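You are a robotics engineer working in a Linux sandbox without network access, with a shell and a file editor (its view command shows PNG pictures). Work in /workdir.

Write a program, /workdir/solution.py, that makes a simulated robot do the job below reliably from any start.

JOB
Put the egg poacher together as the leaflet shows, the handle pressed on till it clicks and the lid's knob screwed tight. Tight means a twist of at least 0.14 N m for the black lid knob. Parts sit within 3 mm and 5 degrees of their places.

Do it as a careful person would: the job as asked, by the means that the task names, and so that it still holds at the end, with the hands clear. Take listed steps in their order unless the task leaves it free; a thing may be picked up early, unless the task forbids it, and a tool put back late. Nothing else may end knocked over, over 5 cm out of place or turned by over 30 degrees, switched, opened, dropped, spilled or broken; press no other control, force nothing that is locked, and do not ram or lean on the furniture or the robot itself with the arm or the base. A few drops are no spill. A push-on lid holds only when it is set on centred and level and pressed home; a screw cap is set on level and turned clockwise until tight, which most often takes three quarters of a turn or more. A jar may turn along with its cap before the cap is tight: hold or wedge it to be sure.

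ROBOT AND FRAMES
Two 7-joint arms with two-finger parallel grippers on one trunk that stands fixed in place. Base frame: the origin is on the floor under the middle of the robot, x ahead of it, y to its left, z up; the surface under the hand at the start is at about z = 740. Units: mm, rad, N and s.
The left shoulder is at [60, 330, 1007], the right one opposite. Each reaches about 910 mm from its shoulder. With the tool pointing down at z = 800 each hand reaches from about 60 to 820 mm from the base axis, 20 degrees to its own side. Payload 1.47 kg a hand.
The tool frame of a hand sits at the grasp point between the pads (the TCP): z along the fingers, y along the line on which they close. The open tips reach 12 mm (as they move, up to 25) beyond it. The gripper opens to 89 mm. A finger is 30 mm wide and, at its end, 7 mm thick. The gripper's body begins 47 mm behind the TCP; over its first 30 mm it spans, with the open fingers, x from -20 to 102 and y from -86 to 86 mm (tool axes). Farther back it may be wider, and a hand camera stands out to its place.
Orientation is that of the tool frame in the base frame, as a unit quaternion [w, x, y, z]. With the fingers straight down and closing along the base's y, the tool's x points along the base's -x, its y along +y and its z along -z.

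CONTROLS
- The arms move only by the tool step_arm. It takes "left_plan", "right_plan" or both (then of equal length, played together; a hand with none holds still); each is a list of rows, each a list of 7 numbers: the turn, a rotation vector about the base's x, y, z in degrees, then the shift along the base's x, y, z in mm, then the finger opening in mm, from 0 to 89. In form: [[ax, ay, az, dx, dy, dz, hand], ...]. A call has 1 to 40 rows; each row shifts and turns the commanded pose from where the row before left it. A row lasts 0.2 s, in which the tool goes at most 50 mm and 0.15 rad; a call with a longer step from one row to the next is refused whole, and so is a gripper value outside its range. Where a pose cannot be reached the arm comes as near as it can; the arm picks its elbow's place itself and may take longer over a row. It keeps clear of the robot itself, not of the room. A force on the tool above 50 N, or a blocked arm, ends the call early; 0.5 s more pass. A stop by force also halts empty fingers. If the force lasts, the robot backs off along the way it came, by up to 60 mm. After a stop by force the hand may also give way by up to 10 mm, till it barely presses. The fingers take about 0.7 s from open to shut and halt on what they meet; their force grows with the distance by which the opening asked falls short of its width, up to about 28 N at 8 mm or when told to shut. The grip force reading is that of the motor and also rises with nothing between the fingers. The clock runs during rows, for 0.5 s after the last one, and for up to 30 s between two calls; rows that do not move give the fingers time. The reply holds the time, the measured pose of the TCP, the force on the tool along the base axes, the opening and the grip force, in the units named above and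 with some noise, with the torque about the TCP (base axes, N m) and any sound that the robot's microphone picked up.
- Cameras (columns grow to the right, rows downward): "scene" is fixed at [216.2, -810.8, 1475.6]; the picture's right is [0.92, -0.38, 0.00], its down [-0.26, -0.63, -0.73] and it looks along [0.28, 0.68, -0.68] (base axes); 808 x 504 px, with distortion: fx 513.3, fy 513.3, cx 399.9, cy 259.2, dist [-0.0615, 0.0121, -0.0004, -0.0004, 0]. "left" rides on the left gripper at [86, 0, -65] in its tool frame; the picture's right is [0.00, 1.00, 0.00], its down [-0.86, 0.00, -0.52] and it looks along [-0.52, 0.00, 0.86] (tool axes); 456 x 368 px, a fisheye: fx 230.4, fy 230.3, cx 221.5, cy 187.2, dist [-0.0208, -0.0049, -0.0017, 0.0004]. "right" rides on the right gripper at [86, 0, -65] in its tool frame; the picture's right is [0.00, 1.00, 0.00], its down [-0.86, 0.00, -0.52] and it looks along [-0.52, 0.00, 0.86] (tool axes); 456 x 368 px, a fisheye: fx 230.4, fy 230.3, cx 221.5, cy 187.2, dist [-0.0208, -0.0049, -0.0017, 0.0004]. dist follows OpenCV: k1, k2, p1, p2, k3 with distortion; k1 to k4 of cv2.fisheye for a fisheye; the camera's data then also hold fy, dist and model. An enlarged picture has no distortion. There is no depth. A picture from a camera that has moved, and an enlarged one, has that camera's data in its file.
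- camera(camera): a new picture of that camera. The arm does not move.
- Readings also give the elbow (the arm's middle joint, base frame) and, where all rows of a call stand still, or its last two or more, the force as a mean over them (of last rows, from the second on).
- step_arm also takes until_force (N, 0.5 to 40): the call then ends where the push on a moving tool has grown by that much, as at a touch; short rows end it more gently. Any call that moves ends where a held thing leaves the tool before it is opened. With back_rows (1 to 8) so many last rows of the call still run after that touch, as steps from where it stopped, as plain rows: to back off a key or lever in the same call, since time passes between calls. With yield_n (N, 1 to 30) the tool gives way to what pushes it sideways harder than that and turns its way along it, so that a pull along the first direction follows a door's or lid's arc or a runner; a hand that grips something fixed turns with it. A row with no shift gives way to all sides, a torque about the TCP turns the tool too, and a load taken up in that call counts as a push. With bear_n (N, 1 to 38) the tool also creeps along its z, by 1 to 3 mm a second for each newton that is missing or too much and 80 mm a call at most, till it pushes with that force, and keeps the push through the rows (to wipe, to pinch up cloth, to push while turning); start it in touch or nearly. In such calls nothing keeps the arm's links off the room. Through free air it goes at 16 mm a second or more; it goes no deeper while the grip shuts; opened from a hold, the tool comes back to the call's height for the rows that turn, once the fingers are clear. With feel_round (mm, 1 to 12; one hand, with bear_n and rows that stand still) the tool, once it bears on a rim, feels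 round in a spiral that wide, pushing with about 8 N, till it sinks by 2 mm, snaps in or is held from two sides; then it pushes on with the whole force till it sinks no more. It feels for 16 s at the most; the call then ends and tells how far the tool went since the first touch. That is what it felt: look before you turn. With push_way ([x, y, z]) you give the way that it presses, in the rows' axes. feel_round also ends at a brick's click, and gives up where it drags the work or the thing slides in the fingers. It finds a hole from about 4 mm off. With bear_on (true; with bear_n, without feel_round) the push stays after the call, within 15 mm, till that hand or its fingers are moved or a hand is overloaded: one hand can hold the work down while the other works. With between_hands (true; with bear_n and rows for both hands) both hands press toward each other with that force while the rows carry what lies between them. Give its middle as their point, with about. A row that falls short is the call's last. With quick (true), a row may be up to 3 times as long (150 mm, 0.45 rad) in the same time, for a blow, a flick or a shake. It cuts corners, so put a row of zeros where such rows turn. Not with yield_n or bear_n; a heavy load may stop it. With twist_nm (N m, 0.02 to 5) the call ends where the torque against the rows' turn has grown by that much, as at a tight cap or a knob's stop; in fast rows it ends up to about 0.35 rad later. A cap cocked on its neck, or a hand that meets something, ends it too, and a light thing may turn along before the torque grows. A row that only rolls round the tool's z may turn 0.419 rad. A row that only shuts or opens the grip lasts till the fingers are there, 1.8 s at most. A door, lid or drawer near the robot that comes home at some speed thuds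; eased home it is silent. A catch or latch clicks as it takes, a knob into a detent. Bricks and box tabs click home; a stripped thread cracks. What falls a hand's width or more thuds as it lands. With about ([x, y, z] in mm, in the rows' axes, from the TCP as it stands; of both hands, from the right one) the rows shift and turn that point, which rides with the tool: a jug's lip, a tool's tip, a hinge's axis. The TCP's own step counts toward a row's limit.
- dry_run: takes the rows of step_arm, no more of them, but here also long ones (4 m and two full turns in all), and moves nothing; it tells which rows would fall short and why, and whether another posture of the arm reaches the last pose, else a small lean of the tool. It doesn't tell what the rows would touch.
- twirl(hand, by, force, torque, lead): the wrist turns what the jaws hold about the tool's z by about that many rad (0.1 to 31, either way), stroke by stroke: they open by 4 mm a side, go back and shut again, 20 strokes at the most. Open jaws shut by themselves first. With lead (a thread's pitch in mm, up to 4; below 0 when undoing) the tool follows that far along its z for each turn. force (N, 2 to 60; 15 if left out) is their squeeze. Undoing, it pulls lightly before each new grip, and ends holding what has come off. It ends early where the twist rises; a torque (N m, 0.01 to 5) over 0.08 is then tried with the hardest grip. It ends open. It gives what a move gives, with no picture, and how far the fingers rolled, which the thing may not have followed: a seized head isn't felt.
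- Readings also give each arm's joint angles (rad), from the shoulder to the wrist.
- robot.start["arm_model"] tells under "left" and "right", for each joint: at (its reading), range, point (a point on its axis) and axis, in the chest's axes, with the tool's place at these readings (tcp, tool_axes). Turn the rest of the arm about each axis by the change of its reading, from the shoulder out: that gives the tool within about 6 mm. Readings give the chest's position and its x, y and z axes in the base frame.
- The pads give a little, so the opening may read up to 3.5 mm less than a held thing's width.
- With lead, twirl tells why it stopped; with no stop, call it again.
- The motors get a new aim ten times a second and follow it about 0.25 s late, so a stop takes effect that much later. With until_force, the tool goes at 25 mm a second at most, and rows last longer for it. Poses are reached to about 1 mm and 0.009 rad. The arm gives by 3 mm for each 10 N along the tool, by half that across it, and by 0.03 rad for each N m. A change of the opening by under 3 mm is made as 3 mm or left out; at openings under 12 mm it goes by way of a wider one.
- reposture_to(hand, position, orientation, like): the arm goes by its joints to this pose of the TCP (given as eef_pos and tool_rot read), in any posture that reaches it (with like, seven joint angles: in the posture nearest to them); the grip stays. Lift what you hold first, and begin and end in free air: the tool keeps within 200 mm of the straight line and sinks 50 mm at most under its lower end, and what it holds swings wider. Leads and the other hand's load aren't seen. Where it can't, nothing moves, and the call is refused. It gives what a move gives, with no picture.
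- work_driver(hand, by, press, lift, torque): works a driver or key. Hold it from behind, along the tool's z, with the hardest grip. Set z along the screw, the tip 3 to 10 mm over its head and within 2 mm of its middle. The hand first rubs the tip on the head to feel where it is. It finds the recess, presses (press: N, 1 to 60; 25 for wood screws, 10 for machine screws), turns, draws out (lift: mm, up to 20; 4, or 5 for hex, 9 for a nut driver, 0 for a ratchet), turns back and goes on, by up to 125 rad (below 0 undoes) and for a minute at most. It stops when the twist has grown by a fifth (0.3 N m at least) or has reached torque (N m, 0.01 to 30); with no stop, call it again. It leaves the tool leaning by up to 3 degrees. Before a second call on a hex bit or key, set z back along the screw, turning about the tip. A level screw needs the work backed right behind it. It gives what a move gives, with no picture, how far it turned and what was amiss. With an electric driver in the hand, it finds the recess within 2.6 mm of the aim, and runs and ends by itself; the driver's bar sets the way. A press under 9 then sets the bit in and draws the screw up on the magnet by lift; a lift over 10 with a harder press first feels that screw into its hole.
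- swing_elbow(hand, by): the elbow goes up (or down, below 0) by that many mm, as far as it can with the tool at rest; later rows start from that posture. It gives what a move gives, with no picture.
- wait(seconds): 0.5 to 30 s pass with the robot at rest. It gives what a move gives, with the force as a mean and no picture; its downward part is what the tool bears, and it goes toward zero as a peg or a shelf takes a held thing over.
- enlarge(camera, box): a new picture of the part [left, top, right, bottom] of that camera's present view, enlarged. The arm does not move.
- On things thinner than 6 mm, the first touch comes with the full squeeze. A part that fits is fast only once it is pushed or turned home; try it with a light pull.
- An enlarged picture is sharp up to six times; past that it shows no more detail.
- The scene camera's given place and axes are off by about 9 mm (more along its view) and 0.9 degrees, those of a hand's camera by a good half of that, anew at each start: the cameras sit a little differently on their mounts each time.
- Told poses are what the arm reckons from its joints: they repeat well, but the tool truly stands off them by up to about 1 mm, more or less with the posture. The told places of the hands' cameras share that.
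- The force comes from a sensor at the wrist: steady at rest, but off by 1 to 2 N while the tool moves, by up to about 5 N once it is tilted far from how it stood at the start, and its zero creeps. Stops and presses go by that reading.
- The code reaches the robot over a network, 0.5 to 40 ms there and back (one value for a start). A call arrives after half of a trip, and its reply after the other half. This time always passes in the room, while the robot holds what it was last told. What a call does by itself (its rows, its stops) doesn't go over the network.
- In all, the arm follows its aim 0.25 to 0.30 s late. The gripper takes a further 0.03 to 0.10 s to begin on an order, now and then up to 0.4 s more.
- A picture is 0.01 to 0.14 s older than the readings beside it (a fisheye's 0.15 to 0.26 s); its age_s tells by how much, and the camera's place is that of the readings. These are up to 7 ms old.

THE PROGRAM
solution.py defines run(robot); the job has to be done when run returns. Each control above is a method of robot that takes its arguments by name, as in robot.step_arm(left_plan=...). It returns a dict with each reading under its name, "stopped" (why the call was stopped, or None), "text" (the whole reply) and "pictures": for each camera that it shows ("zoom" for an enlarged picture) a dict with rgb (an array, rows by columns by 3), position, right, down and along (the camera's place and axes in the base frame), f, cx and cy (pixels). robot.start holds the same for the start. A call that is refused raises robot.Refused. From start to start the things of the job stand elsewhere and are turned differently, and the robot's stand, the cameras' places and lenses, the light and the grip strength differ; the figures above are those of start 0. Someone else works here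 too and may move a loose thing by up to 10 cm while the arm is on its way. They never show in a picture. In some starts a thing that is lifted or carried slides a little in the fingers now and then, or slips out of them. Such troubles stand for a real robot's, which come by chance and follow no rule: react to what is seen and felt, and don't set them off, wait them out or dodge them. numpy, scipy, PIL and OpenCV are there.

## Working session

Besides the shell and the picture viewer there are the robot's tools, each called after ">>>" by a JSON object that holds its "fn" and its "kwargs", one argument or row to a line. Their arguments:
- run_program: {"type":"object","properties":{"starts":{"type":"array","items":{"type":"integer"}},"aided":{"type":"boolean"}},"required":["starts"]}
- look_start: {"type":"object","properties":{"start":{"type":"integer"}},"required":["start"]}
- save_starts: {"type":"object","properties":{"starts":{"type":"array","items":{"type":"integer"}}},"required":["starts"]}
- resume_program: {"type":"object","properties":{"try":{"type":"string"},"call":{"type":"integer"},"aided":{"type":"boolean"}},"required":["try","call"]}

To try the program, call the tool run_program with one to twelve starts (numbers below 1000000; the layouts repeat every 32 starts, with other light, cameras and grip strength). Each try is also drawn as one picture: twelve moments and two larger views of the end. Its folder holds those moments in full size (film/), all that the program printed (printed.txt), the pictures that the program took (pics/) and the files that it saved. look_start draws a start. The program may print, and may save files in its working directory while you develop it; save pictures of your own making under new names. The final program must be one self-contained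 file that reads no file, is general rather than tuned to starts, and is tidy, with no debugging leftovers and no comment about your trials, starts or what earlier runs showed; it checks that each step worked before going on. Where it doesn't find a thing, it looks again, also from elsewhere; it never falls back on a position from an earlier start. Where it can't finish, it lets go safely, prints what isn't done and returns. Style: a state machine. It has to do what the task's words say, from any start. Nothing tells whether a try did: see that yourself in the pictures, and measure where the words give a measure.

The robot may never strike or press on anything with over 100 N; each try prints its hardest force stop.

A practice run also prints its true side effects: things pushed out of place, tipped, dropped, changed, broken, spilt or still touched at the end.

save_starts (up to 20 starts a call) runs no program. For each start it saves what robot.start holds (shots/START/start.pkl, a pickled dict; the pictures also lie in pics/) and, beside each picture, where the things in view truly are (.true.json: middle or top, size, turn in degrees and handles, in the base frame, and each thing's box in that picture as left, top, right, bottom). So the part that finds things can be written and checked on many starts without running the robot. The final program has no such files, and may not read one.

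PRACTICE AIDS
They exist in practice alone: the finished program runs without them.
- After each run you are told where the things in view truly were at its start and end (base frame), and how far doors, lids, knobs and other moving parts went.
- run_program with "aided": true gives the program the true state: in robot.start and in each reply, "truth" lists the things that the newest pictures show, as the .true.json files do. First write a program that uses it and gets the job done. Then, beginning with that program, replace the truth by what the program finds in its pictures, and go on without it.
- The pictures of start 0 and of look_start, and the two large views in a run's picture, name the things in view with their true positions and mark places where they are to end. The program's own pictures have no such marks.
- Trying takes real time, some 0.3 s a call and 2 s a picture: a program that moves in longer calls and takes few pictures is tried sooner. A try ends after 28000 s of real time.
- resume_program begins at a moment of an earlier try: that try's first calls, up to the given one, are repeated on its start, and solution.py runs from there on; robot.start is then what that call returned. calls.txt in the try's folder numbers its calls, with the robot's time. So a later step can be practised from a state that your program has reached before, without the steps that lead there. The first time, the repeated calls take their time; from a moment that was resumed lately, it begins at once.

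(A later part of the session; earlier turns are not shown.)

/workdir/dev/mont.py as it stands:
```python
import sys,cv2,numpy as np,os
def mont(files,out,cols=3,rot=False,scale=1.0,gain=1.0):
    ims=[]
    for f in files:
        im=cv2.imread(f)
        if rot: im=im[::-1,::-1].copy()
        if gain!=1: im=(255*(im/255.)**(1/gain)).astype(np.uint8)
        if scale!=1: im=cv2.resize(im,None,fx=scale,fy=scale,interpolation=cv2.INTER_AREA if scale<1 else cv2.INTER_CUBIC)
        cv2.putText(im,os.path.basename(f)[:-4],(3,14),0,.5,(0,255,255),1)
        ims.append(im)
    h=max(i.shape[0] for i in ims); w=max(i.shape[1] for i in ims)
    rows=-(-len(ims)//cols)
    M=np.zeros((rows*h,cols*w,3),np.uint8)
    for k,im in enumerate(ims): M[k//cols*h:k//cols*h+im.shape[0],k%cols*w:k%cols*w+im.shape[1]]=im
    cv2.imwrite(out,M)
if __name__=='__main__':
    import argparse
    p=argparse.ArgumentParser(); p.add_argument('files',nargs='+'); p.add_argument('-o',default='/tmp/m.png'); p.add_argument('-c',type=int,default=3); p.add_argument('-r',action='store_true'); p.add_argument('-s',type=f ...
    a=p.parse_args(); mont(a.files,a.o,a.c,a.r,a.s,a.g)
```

```bash
cd /workdir; cut -c1-420 runs/015_start1/printed.txt | grep -v -E "^left_|^chest|^right_(con|ft|op|grip)"
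```

```text
to left [ 400.  300. 1000.] 90 err [0.1 0.5 0. ] [ 0.16 -0.16  0.  ] F [0.1, -0.3, 0.0] op 88.9 t 3.6 [0.571, -0.508, -0.407, 2.381, -0.208, 1.236, -1.293]
to right [ 600. -300.  900.] -120 err [-0.6 -0.5 -0.7] [0.  0.  0.1] F [0.0, 0.0, 0.3] op 88.9 t 7.8 [0.665, 0.374, -0.686, 1.854, 0.278, 1.011, -1.185]
wait
   [599.3, -300.5, 899.3] [0.0, 0.865, 0.502, 0.0] [-0.03, 0.02, 0.0] [0.1, 0.2, 0.3]
   [599.3, -300.5, 899.3] [0.0, 0.865, 0.502, 0.0] [-0.02, 0.02, 0.0] [0.1, 0.1, 0.4]
   [599.3, -300.5, 899.3] [0.0, 0.865, 0.502, 0.0] [-0.02, 0.02, 0.0] [0.1, 0.1, 0.2]
   [599.3, -300.5, 899.3] [0.0, 0.865, 0.502, 0.0] [-0.03, 0.02, 0.0] [0.1, 0.2, 0.2]
zero rows
   [599.3, -300.5, 899.3] [0.0, 0.865, 0.502, 0.0] [-0.03, 0.01, 0.0] [0.0, 0.2, 0.3]
   [599.3, -300.5, 899.3] [0.0, 0.865, 0.502, 0.0] [-0.04, 0.0, 0.0] [0.0, 0.2, 0.2]
   [599.3, -300.5, 899.3] [0.0, 0.865, 0.502, 0.0] [-0.03, 0.0, 0.01] [0.0, 0.2, 0.3]
   [599.3, -300.5, 899.3] [0.0, 0.865, 0.502, 0.0] [-0.03, 0.01, 0.0] [0.1, 0.1, 0.3]
   [599.3, -300.5, 899.3] [0.0, 0.865, 0.502, 0.0] [-0.03, -0.01, 0.0] [-0.1, 0.1, 0.2]
   [599.3, -300.5, 899.3] [0.0, 0.865, 0.502, 0.0] [-0.03, 0.0, 0.0] [0.0, 0.2, 0.4]
tiny
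   [599.3, -300.5, 899.3] [0.0, 0.865, 0.502, 0.0] [-0.01, 0.01, 0.0] [0.0, 0.1, 0.2]
   [599.3, -300.5, 899.3] [0.0, 0.865, 0.502, 0.0] [-0.02, 0.03, 0.0] [0.2, 0.1, 0.1]
   [600.5, -300.2, 899.0] [0.0, 0.865, 0.502, 0.0] [-0.03, 0.03, 0.0] [0.2, 0.2, 0.1]
   [600.7, -300.2, 899.2] [0.0, 0.865, 0.502, 0.0] [-0.03, 0.02, 0.0] [0.1, 0.2, 0.0]
   [600.6, -300.2, 899.1] [0.0, 0.865, 0.502, 0.0] [-0.03, 0.0, 0.0] [0.0, 0.2, 0.1]
   [600.7, -300.2, 899.2] [0.0, 0.865, 0.502, 0.0] [-0.04, 0.01, 0.0] [0.1, 0.2, 0.0]
down
   [601.0, -300.2, 895.3] [0.0, 0.865, 0.502, 0.0] [-0.01, 0.02, 0.01] [0.1, 0.0, 0.1]
   [601.0, -300.2, 891.5] [0.0, 0.865, 0.502, 0.0] [-0.02, -0.01, 0.01] [-0.1, 0.1, 0.3]
   [601.2, -300.3, 887.1] [0.0, 0.865, 0.502, 0.0] [-0.01, 0.02, 0.0] [0.1, 0.0, 0.1]
   [601.0, -300.3, 883.9] [0.0, 0.865, 0.502, 0.0] [0.04, -0.02, 0.01] [-0.2, -0.2, 0.0]
   [601.2, -300.0, 879.7] [0.0, 0.865, 0.502, 0.0] [0.0, -0.01, 0.01] [0.0, 0.0, 0.1]
   [601.2, -300.1, 875.6] [0.0, 0.865, 0.502, 0.0] [-0.01, -0.01, 0.01] [-0.1, 0.0, 0.1]
[120, 0, 0] {'stopped': None, 'every row is in reach': '', 'pictures': {}}
[140, 0, 0] {'stopped': None, 'every row is in reach': '', 'pictures': {}}
[160, 0, 0] {'stopped': None, 'every row is in reach': '', 'pictures': {}}
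[200, 0, 0] {'stopped': None, 'right hand would fall short': 'row 1 (row 1: the arm is stretched; short by 27.0 mm and 0.0 rad; no clear posture reaches the last pose from here; it does with the tool turned by [0.14, -0.506, 0.0] rad about the base axes)', 'pictures': {}}
[200, 0, -90] {'stopped': None, 'right hand would fall short': 'row 1 (row 1: the arm is stretched; short by 19.0 mm and 0.0 rad; no clear posture reaches the last pose from here; it does with the tool turned by [0.14, -0.506, 0.0] rad about the base axes)', 'pictures': {}}
right hand would fall short: row 5, 6, 7, 8, 9 (row 5: the arm is stretched; short by 7.0 mm and 0.0 rad; no clear posture reaches the last pose from here; it does with the tool turned by [0.14, -0.506, 0.0] rad about the base axes)
right hand would fall short: row 1 (row 1: joint 7 at its end (1 is at the shoulder); short by 0.0 mm and 0.14 rad; another posture of the arm reaches the last pose)
to right [ 750. -300.  900.] -120 err [ 0.   0.5 -0.4] [-0.06  0.1  -0.25] F [0.3, 0.4, -0.2] op 88.9 t 29.5 [0.272, 0.963, -0.506, 0.862, 0.415, 1.396, -1.154]
to right [ 765. -300.  900.] -120 err [-0.5 -1.   0.5] [-0.06  0.1   0.1 ] F [-0.1, 0.0, 0.1] op 88.9 t 30.7 [0.187, 1.098, -0.476, 0.593, 0.421, 1.508, -1.122]
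to right [ 775. -300.  900.] -120 err [-4.5  0.6  0.5] [ 0.39 -0.44  0.41] F [0.0, 0.7, 0.1] op 88.9 t 31.5 [0.108, 1.22, -0.41, 0.342, 0.391, 1.599, -1.079]
time_s: 31.5
right_eef_pos: [770.5, -299.4, 900.5]
right_tool_rot: [-0.001, 0.864, 0.503, 0.005]
right_joint angles: [0.108, 1.22, -0.41, 0.342, 0.391, 1.599, -1.079]
right_elbow: [352.1, -319.0, 1063.0]
right hand out of reach, approached as far as the arm can: row 1 (row 1: the arm is stretched; short by 5.0 mm and 0.0 rad)
right joints allow a turn about the tool's z of: [4.189, -2.094]
to right [ 500. -300.  900.] -120 err [-0.1 -1.8 -0.8] [-0.04 -0.16 -0.41] F [-0.2, 0.3, 0.2] op 88.9 t 34.3 [0.672, -0.014, -0.607, 2.26, -0.01, 0.89, -0.967]
time_s: 35.2
right_eef_pos: [500.1, -301.9, 899.2]
right_tool_rot: [0.001, 0.868, 0.497, 0.001]
right_joint angles: [0.672, -0.012, -0.607, 2.26, -0.01, 0.892, -0.969]
right_elbow: [109.8, -329.1, 1301.0]
right hand out of reach, approached as far as the arm can: row 1
```

```bash
cd /workdir; ls; wc -l dev/*.py; cat dev/xlib.py
```

```text
dev
pics
runs
shots
solution.py
start0
   24 dev/cal1.py
   46 dev/cal2.py
   39 dev/cal3.py
   16 dev/cal4.py
   20 dev/e1.py
  124 dev/geo.py
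   19 dev/mont.py
   75 dev/xlib.py
  363 total
import numpy as np, json, cv2
from scipy.spatial.transform import Rotation as Rot
CAM_P=np.array([86.,0,-65]); CAM_R=np.array([[0,1,0],[-.856,0,-.517],[-.517,0,.856]])
def down(yaw, tilt=0.):
    """tool down; yaw 0: camera on the -x side. tilt>0 swings the fingers forward"""
    return (Rot.from_euler('z',yaw,degrees=True)*Rot.from_euler('y',-tilt,degrees=True)).as_matrix()@np.diag([-1.,1,-1])
class X:
    def __init__(s,robot):
        s.r=robot; s.last=robot.start; s.op={h:s.last[h+'_opening'] for h in('left','right')}; s.n=0
    def pose(s,h):
        q=s.last[h+'_tool_rot']
        return np.array(s.last[h+'_eef_pos']),Rot.from_quat([*q[1:],q[0]]).as_matrix()
    def rows(s,h,p,R,op=None,v=40,w=.13):
        p0,R0=s.pose(h)
        if R is None:R=R0
        d=np.array(p)-p0; rv=Rot.from_matrix(R@R0.T).as_rotvec()
        n=int(max(1,np.ceil(np.linalg.norm(d)/v),np.ceil(np.linalg.norm(rv)/w)))
        if op is not None:s.op[h]=op
        return [[*map(float,np.degrees(rv)/n),*map(float,d/n),float(min(89,s.op[h]))]]*n
    def step(s,h,rows,**k):
        while rows:
            s.last=s.r.step_arm(**{h+'_plan':rows[:40]},**k); rows=rows[40:]
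        if s.last['stopped']: print('STOP',s.last['stopped'])
        return s.last
    def go(s,h,p,R=None,op=None,v=40,w=.13,**k):
        r=s.step(h,s.rows(h,p,R,op,v,w),**k)
        q,Q=s.pose(h)
        print('go',h,np.round(p,1),'err',np.round(q-p,1),None if R is None else np.round(np.degrees(Rot.from_matrix(Q@R.T).as_rotvec()),2),'F',r[h+'_contact_force'],'op',r[h+'_opening'],'t',r['time_s'],'pics',list(r['pictures']))
        return r
    def yaw(s,h):
        p,R=s.pose(h); az=s.az(h,p); q7=np.degrees(s.last[h+'_joint angles'][6])
        est=az-180-q7 if h=='right' else az+180+q7
        y=np.degrees(np.arctan2(-R[0,1],R[1,1]))
        return est+(y-est+180)%360-180
    def az(s,h,p): return np.degrees(np.arctan2(p[1]-(330 if h=='left' else -330),p[0]-60))
    def to(s,h,p,yaw,tilt=0,op=None,v=40,still=2):
        p=np.array(p,float); mid=s.az(h,p)+(180 if h=='left' else -180)
        y0=s.yaw(h); c=[yaw+360*k for k in range(-2,3) if abs(yaw+360*k-mid)<195]; y1=min(c,key=lambda y:abs(y-y0)+3*max(0,abs(y-mid)-170))
        p0,R0=s.pose(h); t0=np.degrees(np.arctan2(R0[2,0],-R0[2,2]))*-1
        n=int(max(1,np.ceil(np.linalg.norm(p-p0)/v),np.ceil((abs(y1-y0)+abs(tilt-t0))/7.5)))
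        if op is not None:s.op[h]=op
        rows=[];Rp=R0
        for i in range(1,n+1):
            R=down(y0+(y1-y0)*i/n,t0+(tilt-t0)*i/n)
            rows.append([*map(float,Rot.from_matrix(R@Rp.T).as_rotvec(degrees=True)),*map(float,(p-p0)/n),float(min(89,s.op[h]))]);Rp=R
        rows+=[[0,0,0,0,0,0,float(min(89,s.op[h]))]]*still
        r=s.step(h,rows); q,Q=s.pose(h)
        print('to',h,np.round(p,1),round(y1),'err',np.round(q-p,1),np.round(np.degrees(Rot.from_matrix(Q@R.T).as_rotvec()),2),'F',r[h+'_contact_force'],'op',r[h+'_opening'],'t',r['time_s'],r[h+'_joint angles'])
        return r
    def grip(s,h,op):
        s.op[h]=op
        r=s.step(h,[[0,0,0,0,0,0,op]])
        print('grip',h,op,r[h+'_opening'],r[h+'_grip_force'],r[h+'_contact_force'])
        return r
    def view(s,h,pt,dist,yaw,tilt=0,off=0):
        """put the camera at dist from pt, with pt off degrees above the picture's middle"""
        R=down(yaw,tilt); a=np.radians(off)
        ray=R@(CAM_R[2]*np.cos(a)-CAM_R[1]*np.sin(a))
        return s.to(h,np.array(pt)-dist*ray-R@CAM_P,yaw,tilt)
    def proj(s,h,pt):
        p,R=s.pose(h); c=CAM_R@(R.T@(np.array(pt)-p)-CAM_P)
        k=dict(f=230.4,cx=221.5,cy=187.2,dist=[-0.0208,-0.0049,-0.0017,0.0004])
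        rr=np.hypot(c[0],c[1]); th=np.arctan2(rr,c[2]); d=k['dist']
        td=th*(1+d[0]*th**2+d[1]*th**4+d[2]*th**6+d[3]*th**8)
        return np.array([k['cx']+k['f']*td*c[0]/max(rr,1e-9),k['cy']+k['f']*td*c[1]/max(rr,1e-9)]),np.linalg.norm(c),k['f']
    def zoom(s,h,pt,rad,tag=''):
        uv,d,f=s.proj(h,pt); w=f*np.arctan(rad/d)
        box=[int(max(0,uv[0]-w)),int(max(0,uv[1]-w)),int(min(455,uv[0]+w)),int(min(367,uv[1]+w))]
        r=s.r.enlarge(camera=h,box=box); s.n+=1
        z=r['pictures']['zoom']
        cv2.imwrite(f'z_{tag}.png',z['rgb'][...,::-1])
        p,R=s.pose(h)
        json.dump({**{k:(v.tolist() if hasattr(v,'tolist') else v) for k,v in z.items() if k!='rgb'},'tp':p.tolist(),'tR':R.tolist(),'hand':h,'box':box},open(f'z_{tag}.json','w'))
        return z
def truth(r,name): return [t for t in r['truth'] if name in t['name']]
```

```bash
cd /workdir; cat dev/geo.py; cat dev/cal4.py; ls shots shots/0 shots/0/pics runs
```

```text
import numpy as np, cv2, json
from scipy.spatial.transform import Rotation as Rot
from scipy.optimize import least_squares
from scipy.ndimage import map_coordinates, gaussian_filter1d
class V:
        d=json.load(open(path+'.json')); s.d=d; s.name=path
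        s.img=cv2.imread(path+'.png')[...,::-1].astype(np.float32)
        s.pos=np.array(d['position']); A=np.array([d['right'],d['down'],d['along']]); u,_,vt=np.linalg.svd(A); s.A=u@vt
        s.f,s.cx,s.cy=d['f'],d['cx'],d['cy']; s.hand=d.get('hand')
        i=s.img; s.ch={'g':i[...,1]-(i[...,0]+i[...,2])/2,'l':i.mean(2)}
    def cam(s,m):
        return s.pos+s.A.T@m[:3], Rot.from_rotvec(m[3:6]/200).as_matrix()@s.A
    def proj(s,P,m):
        p,A=s.cam(m); c=(P-p)@A.T
        return np.stack([s.cx+s.f*c[...,0]/c[...,2],s.cy+s.f*c[...,1]/c[...,2]],-1)
    def ray(s,uv,m):
        p,A=s.cam(m); uv=np.asarray(uv,float)
        return p,np.stack([(uv[...,0]-s.cx)/s.f,(uv[...,1]-s.cy)/s.f,np.ones(uv.shape[:-1])],-1)@A
    def back(s,uv,m,z):
        p,d=s.ray(uv,m); return p+d*((z-p[2])/d[...,2])[...,None]
def circ(c,r,z,n=60):
    a=np.arange(n)*2*np.pi/n
    return np.stack([c[0]+r*np.cos(a),c[1]+r*np.sin(a),np.full(n,z)],1), np.stack([np.cos(a),np.sin(a),0*a],1)
def search(v,ch,uv,n,rng,sign):
    t=np.arange(-rng-3,rng+3.01,.5); tg=np.stack([-n[:,1],n[:,0]],1)
    prof=0
    for o in(-1.5,-.5,.5,1.5):
        q=uv[:,None]+t[None,:,None]*n[:,None]+o*tg[:,None]
        prof=prof+map_coordinates(v.ch[ch],[q[...,1],q[...,0]],order=1,mode='nearest')/4
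    g=gaussian_filter1d(prof,1.6,axis=1,order=1)*2
    g=np.abs(g) if sign==0 else g*sign
    g=g[:,5:-5]; t=t[5:-5]
    k=np.argmax(g[:,1:-1],1)+1; i=np.arange(len(uv))
    a,b,c=g[i,k-1],g[i,k],g[i,k+1]
    off=t[k]+.5*np.clip(.5*(a-c)/np.minimum(a-2*b+c,-1e-6),-1,1)
    ok=(uv>3).all(1)&(uv<452).all(1)&(b>=a)&(b>=c)
    return off,b,ok
def fit(views,model,x0,free,ranges=(30,20,10,5,3,2),verbose=True):
    """model(x,v)-> list of (P,Nout,ch,sign); x dict with 'm' keys m0..m5"""
    x=dict(x0)
    M=lambda x:np.array([x['m%d'%i] for i in range(6)])
    for rng in ranges:
        obs=[]
        for v in views:
            for j,(P,N,ch,sg,vis) in enumerate(model(x,v)):
                uv=v.proj(P,M(x)); T=np.cross(N,[0,0,1.]) if N.ndim==2 else N[1]; 
                if N.ndim==3:N=N[0]
                t=v.proj(P+.1*T,M(x))-uv; t/=np.linalg.norm(t,axis=1)[:,None]; n=np.stack([-t[:,1],t[:,0]],1)
                n*=np.sign(((v.proj(P+.1*N,M(x))-uv)*n).sum(1))[:,None]
                off,st,ok=search(v,ch,uv,n,rng,sg); ok&=vis&(st>1.0)
                obs.append((v,j,ok,(uv+off[:,None]*n)[ok],n[ok]))
        def res(p,split=False):
            y=dict(x); y.update(zip(free,p)); out=[]; cache={}
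            for v,j,ok,tg,n in obs:
                if v not in cache: cache[v]=model(y,v)
                P=cache[v][j][0][ok]; d=np.linalg.norm(P-v.pos,axis=1)
                out.append(((v.proj(P,M(y))-tg)*n).sum(1)*d/v.f)
            return out if split else np.concatenate(out)
        r=least_squares(res,[x[k] for k in free],loss='cauchy',f_scale=max(.25,rng*.1),diff_step=None,x_scale=1.0,max_nfev=15)
        x.update(zip(free,r.x))
    if verbose:
        print({k:round(float(x[k]),2) for k in free}, 'mad',np.median(np.abs(r.fun)).round(3),len(r.fun))
    return x
def draw(v,x,model,path):
    im=(255*(v.img[...,::-1]/255)**.7).astype(np.uint8).copy(); m=np.array([x['m%d'%i] for i in range(6)])
    for P,N,ch,sg,vis in model(x,v):
        for u in v.proj(P[vis],m): cv2.circle(im,(int(round(u[0])),int(round(u[1]))),0,(0,0,255),1)
    cv2.imwrite(path,im)

def ring(r,z,n=48,c=(0,0)):
    a=np.arange(n)*2*np.pi/n
    return np.stack([c[0]+r*np.cos(a),c[1]+r*np.sin(a),np.full(n,float(z))],1)
def lathe(*rz,n=48): return np.vstack([ring(r,z,n) for r,z in rz])
def box(x0,x1,w0,w1,z0,z1,r0=0,r1=0):
    pts=[]
    for x,w,r,s in((x0,w0,r0,-1),(x1,w1,r1,1)):
        for a in np.linspace(0,np.pi/2,5):
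            for sy in(-1,1): pts.append((x-s*r+s*r*np.cos(a),sy*(w/2-r+r*np.sin(a))))
    return np.array([(a,b,z) for a,b in pts for z in(z0,z1)])
def place(P,x,y,z,yaw): return P@Rot.from_euler('z',yaw,degrees=True).as_matrix().T+[x,y,z]
def outline(v,solids,m,step=5):
    """solids: (verts,ch,sign,occl)"""
    hs=[]
    for P,*_ in solids:
        uv=v.proj(P,m); h=cv2.convexHull(uv.astype(np.float32),returnPoints=False)[:,0]; q=uv[h]
        e=np.roll(q,-1,0)-q; L=np.linalg.norm(e,axis=1)+1e-9; n=np.stack([e[:,1],-e[:,0]],1)/L[:,None]
        n*=np.sign(((q-q.mean(0))*n).sum(1).sum()); hs.append((h,q,e,L,n))
    out=[]
    for j,(h,q,e,L,n) in enumerate(hs):
        cum=np.r_[0,np.cumsum(L)]; t=np.arange(step/2,cum[-1],step); k=np.searchsorted(cum,t)-1; w=(t-cum[k])/L[k]
        uv=q[k]+e[k]*w[:,None]; ok=np.ones(len(t),bool)
        if solids[j][3]:
            for i,(h2,q2,e2,L2,n2) in enumerate(hs):
                if i!=j and solids[i][3]: ok&=((uv[:,None]-q2[None])*n2[None]).sum(2).max(1)>1.0
        out.append((h[k][ok],np.roll(h,-1)[k][ok],w[ok],n[k][ok]))
    return out
def fit2(views,model,x0,free,ranges=(20,10,5,3,2),thr=1.0,shift=False):
    x=dict(x0); M=lambda x:np.array([x['m%d'%i] for i in range(6)])
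    free=list(free)
    for rng in ranges:
        obs=[]; S=model(x)
        for v in views:
            for j,(a,b,w,n) in enumerate(outline(v,S,M(x))):
                if S[j][1] is None or not len(a): continue
                P=S[j][0]; uv=v.proj(P[a]*(1-w[:,None])+P[b]*w[:,None],M(x))
                off,st,ok=search(v,S[j][1],uv,n,rng,S[j][2]); ok&=st>thr
                obs.append((v,j,a[ok],b[ok],w[ok,None],(uv+off[:,None]*n)[ok],n[ok]))
        def res(p):
            y=dict(x); y.update(zip(free,p)); S=model(y); out=[]
            for v,j,a,b,w,tg,n in obs:
                P=S[j][0]; P=P[a]*(1-w)+P[b]*w
                out.append(((v.proj(P,M(y))-tg)*n).sum(1)*np.linalg.norm(P-v.pos,axis=1)/v.f)
            return np.concatenate(out+[.02*(p-np.array([x[k] for k in free]))])
        r=least_squares(res,[x[k] for k in free],loss='cauchy',f_scale=max(.25,rng*.1),x_scale=1.0,max_nfev=15)
        x.update(zip(free,r.x))
    print({k:round(float(x[k]),2) for k in free}, 'mad',np.median(np.abs(r.fun)).round(3),len(r.fun))
    return x
def draw2(v,x,model,path):
    im=(255*(v.img[...,::-1]/255)**.7).astype(np.uint8).copy(); m=np.array([x['m%d'%i] for i in range(6)]); S=model(x)
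    for j,(a,b,w,n) in enumerate(outline(v,S,m)):
        P=S[j][0]
        for u in v.proj(P[a]*(1-w[:,None])+P[b]*w[:,None],m): cv2.circle(im,(int(round(u[0])),int(round(u[1]))),0,(0,0,255),1)
    cv2.imwrite(path,im)
from geo import *
import pickle
from mont import mont
c=pickle.load(open('/tmp/cal_l.pkl','rb')); ms={k:c[k] for k in c if k[0]=='m'}
v=V('../runs/007_start0/z_under0'); m=np.array(list(ms.values()))
v.ch['l']=np.log(v.ch['l']+5)*40
R0=(Rot.from_euler('z',90,degrees=True)*Rot.from_euler('y',-60,degrees=True)).as_matrix()
o=np.array([499,-50,1148.])+R0@np.array([-86.7,0,-9])
print(v.proj(o+np.array([[0,0,0],[40,0,0],[0,13,0]])@R0.T,m))
# plane coordinates of picked pixels
for sg in (1,-1):
  R0=(Rot.from_euler('z',90,degrees=True)*Rot.from_euler('y',-60*sg,degrees=True)).as_matrix()
  o=np.array([499,-50,1148.])+R0@np.array([-86.7,0,-9])
  for name,uv in dict(front=(205,155),s0l=(179,188),s0r=(227.5,188),s1l=(176.5,285.5),s1r=(227,285.5),back=(200,346),l=(127.5,240),r=(275.5,240)).items():
    p,d=v.ray(uv,m); t=((o-p)@R0[:,2])/(d@R0[:,2]); print(name,(R0.T@(p+t*d-o)).round(1),end=' ')
  print()
runs:
001_start0
003_start0
004_start0
005_start0
006_start0
007_start0
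008_start0
009_start0
010_start0
011_start0
012_start0
013_start0
014_start0
015_start1

shots:
0
1
10
11
12
13
14
15
2
3
4
5
6
7
8
9

shots/0:
pics
start.pkl

shots/0/pics:
000_left.json
000_left.png
000_left.true.json
000_right.json
000_right.png
000_right.true.json
000_scene.json
000_scene.png
000_scene.true.json
```

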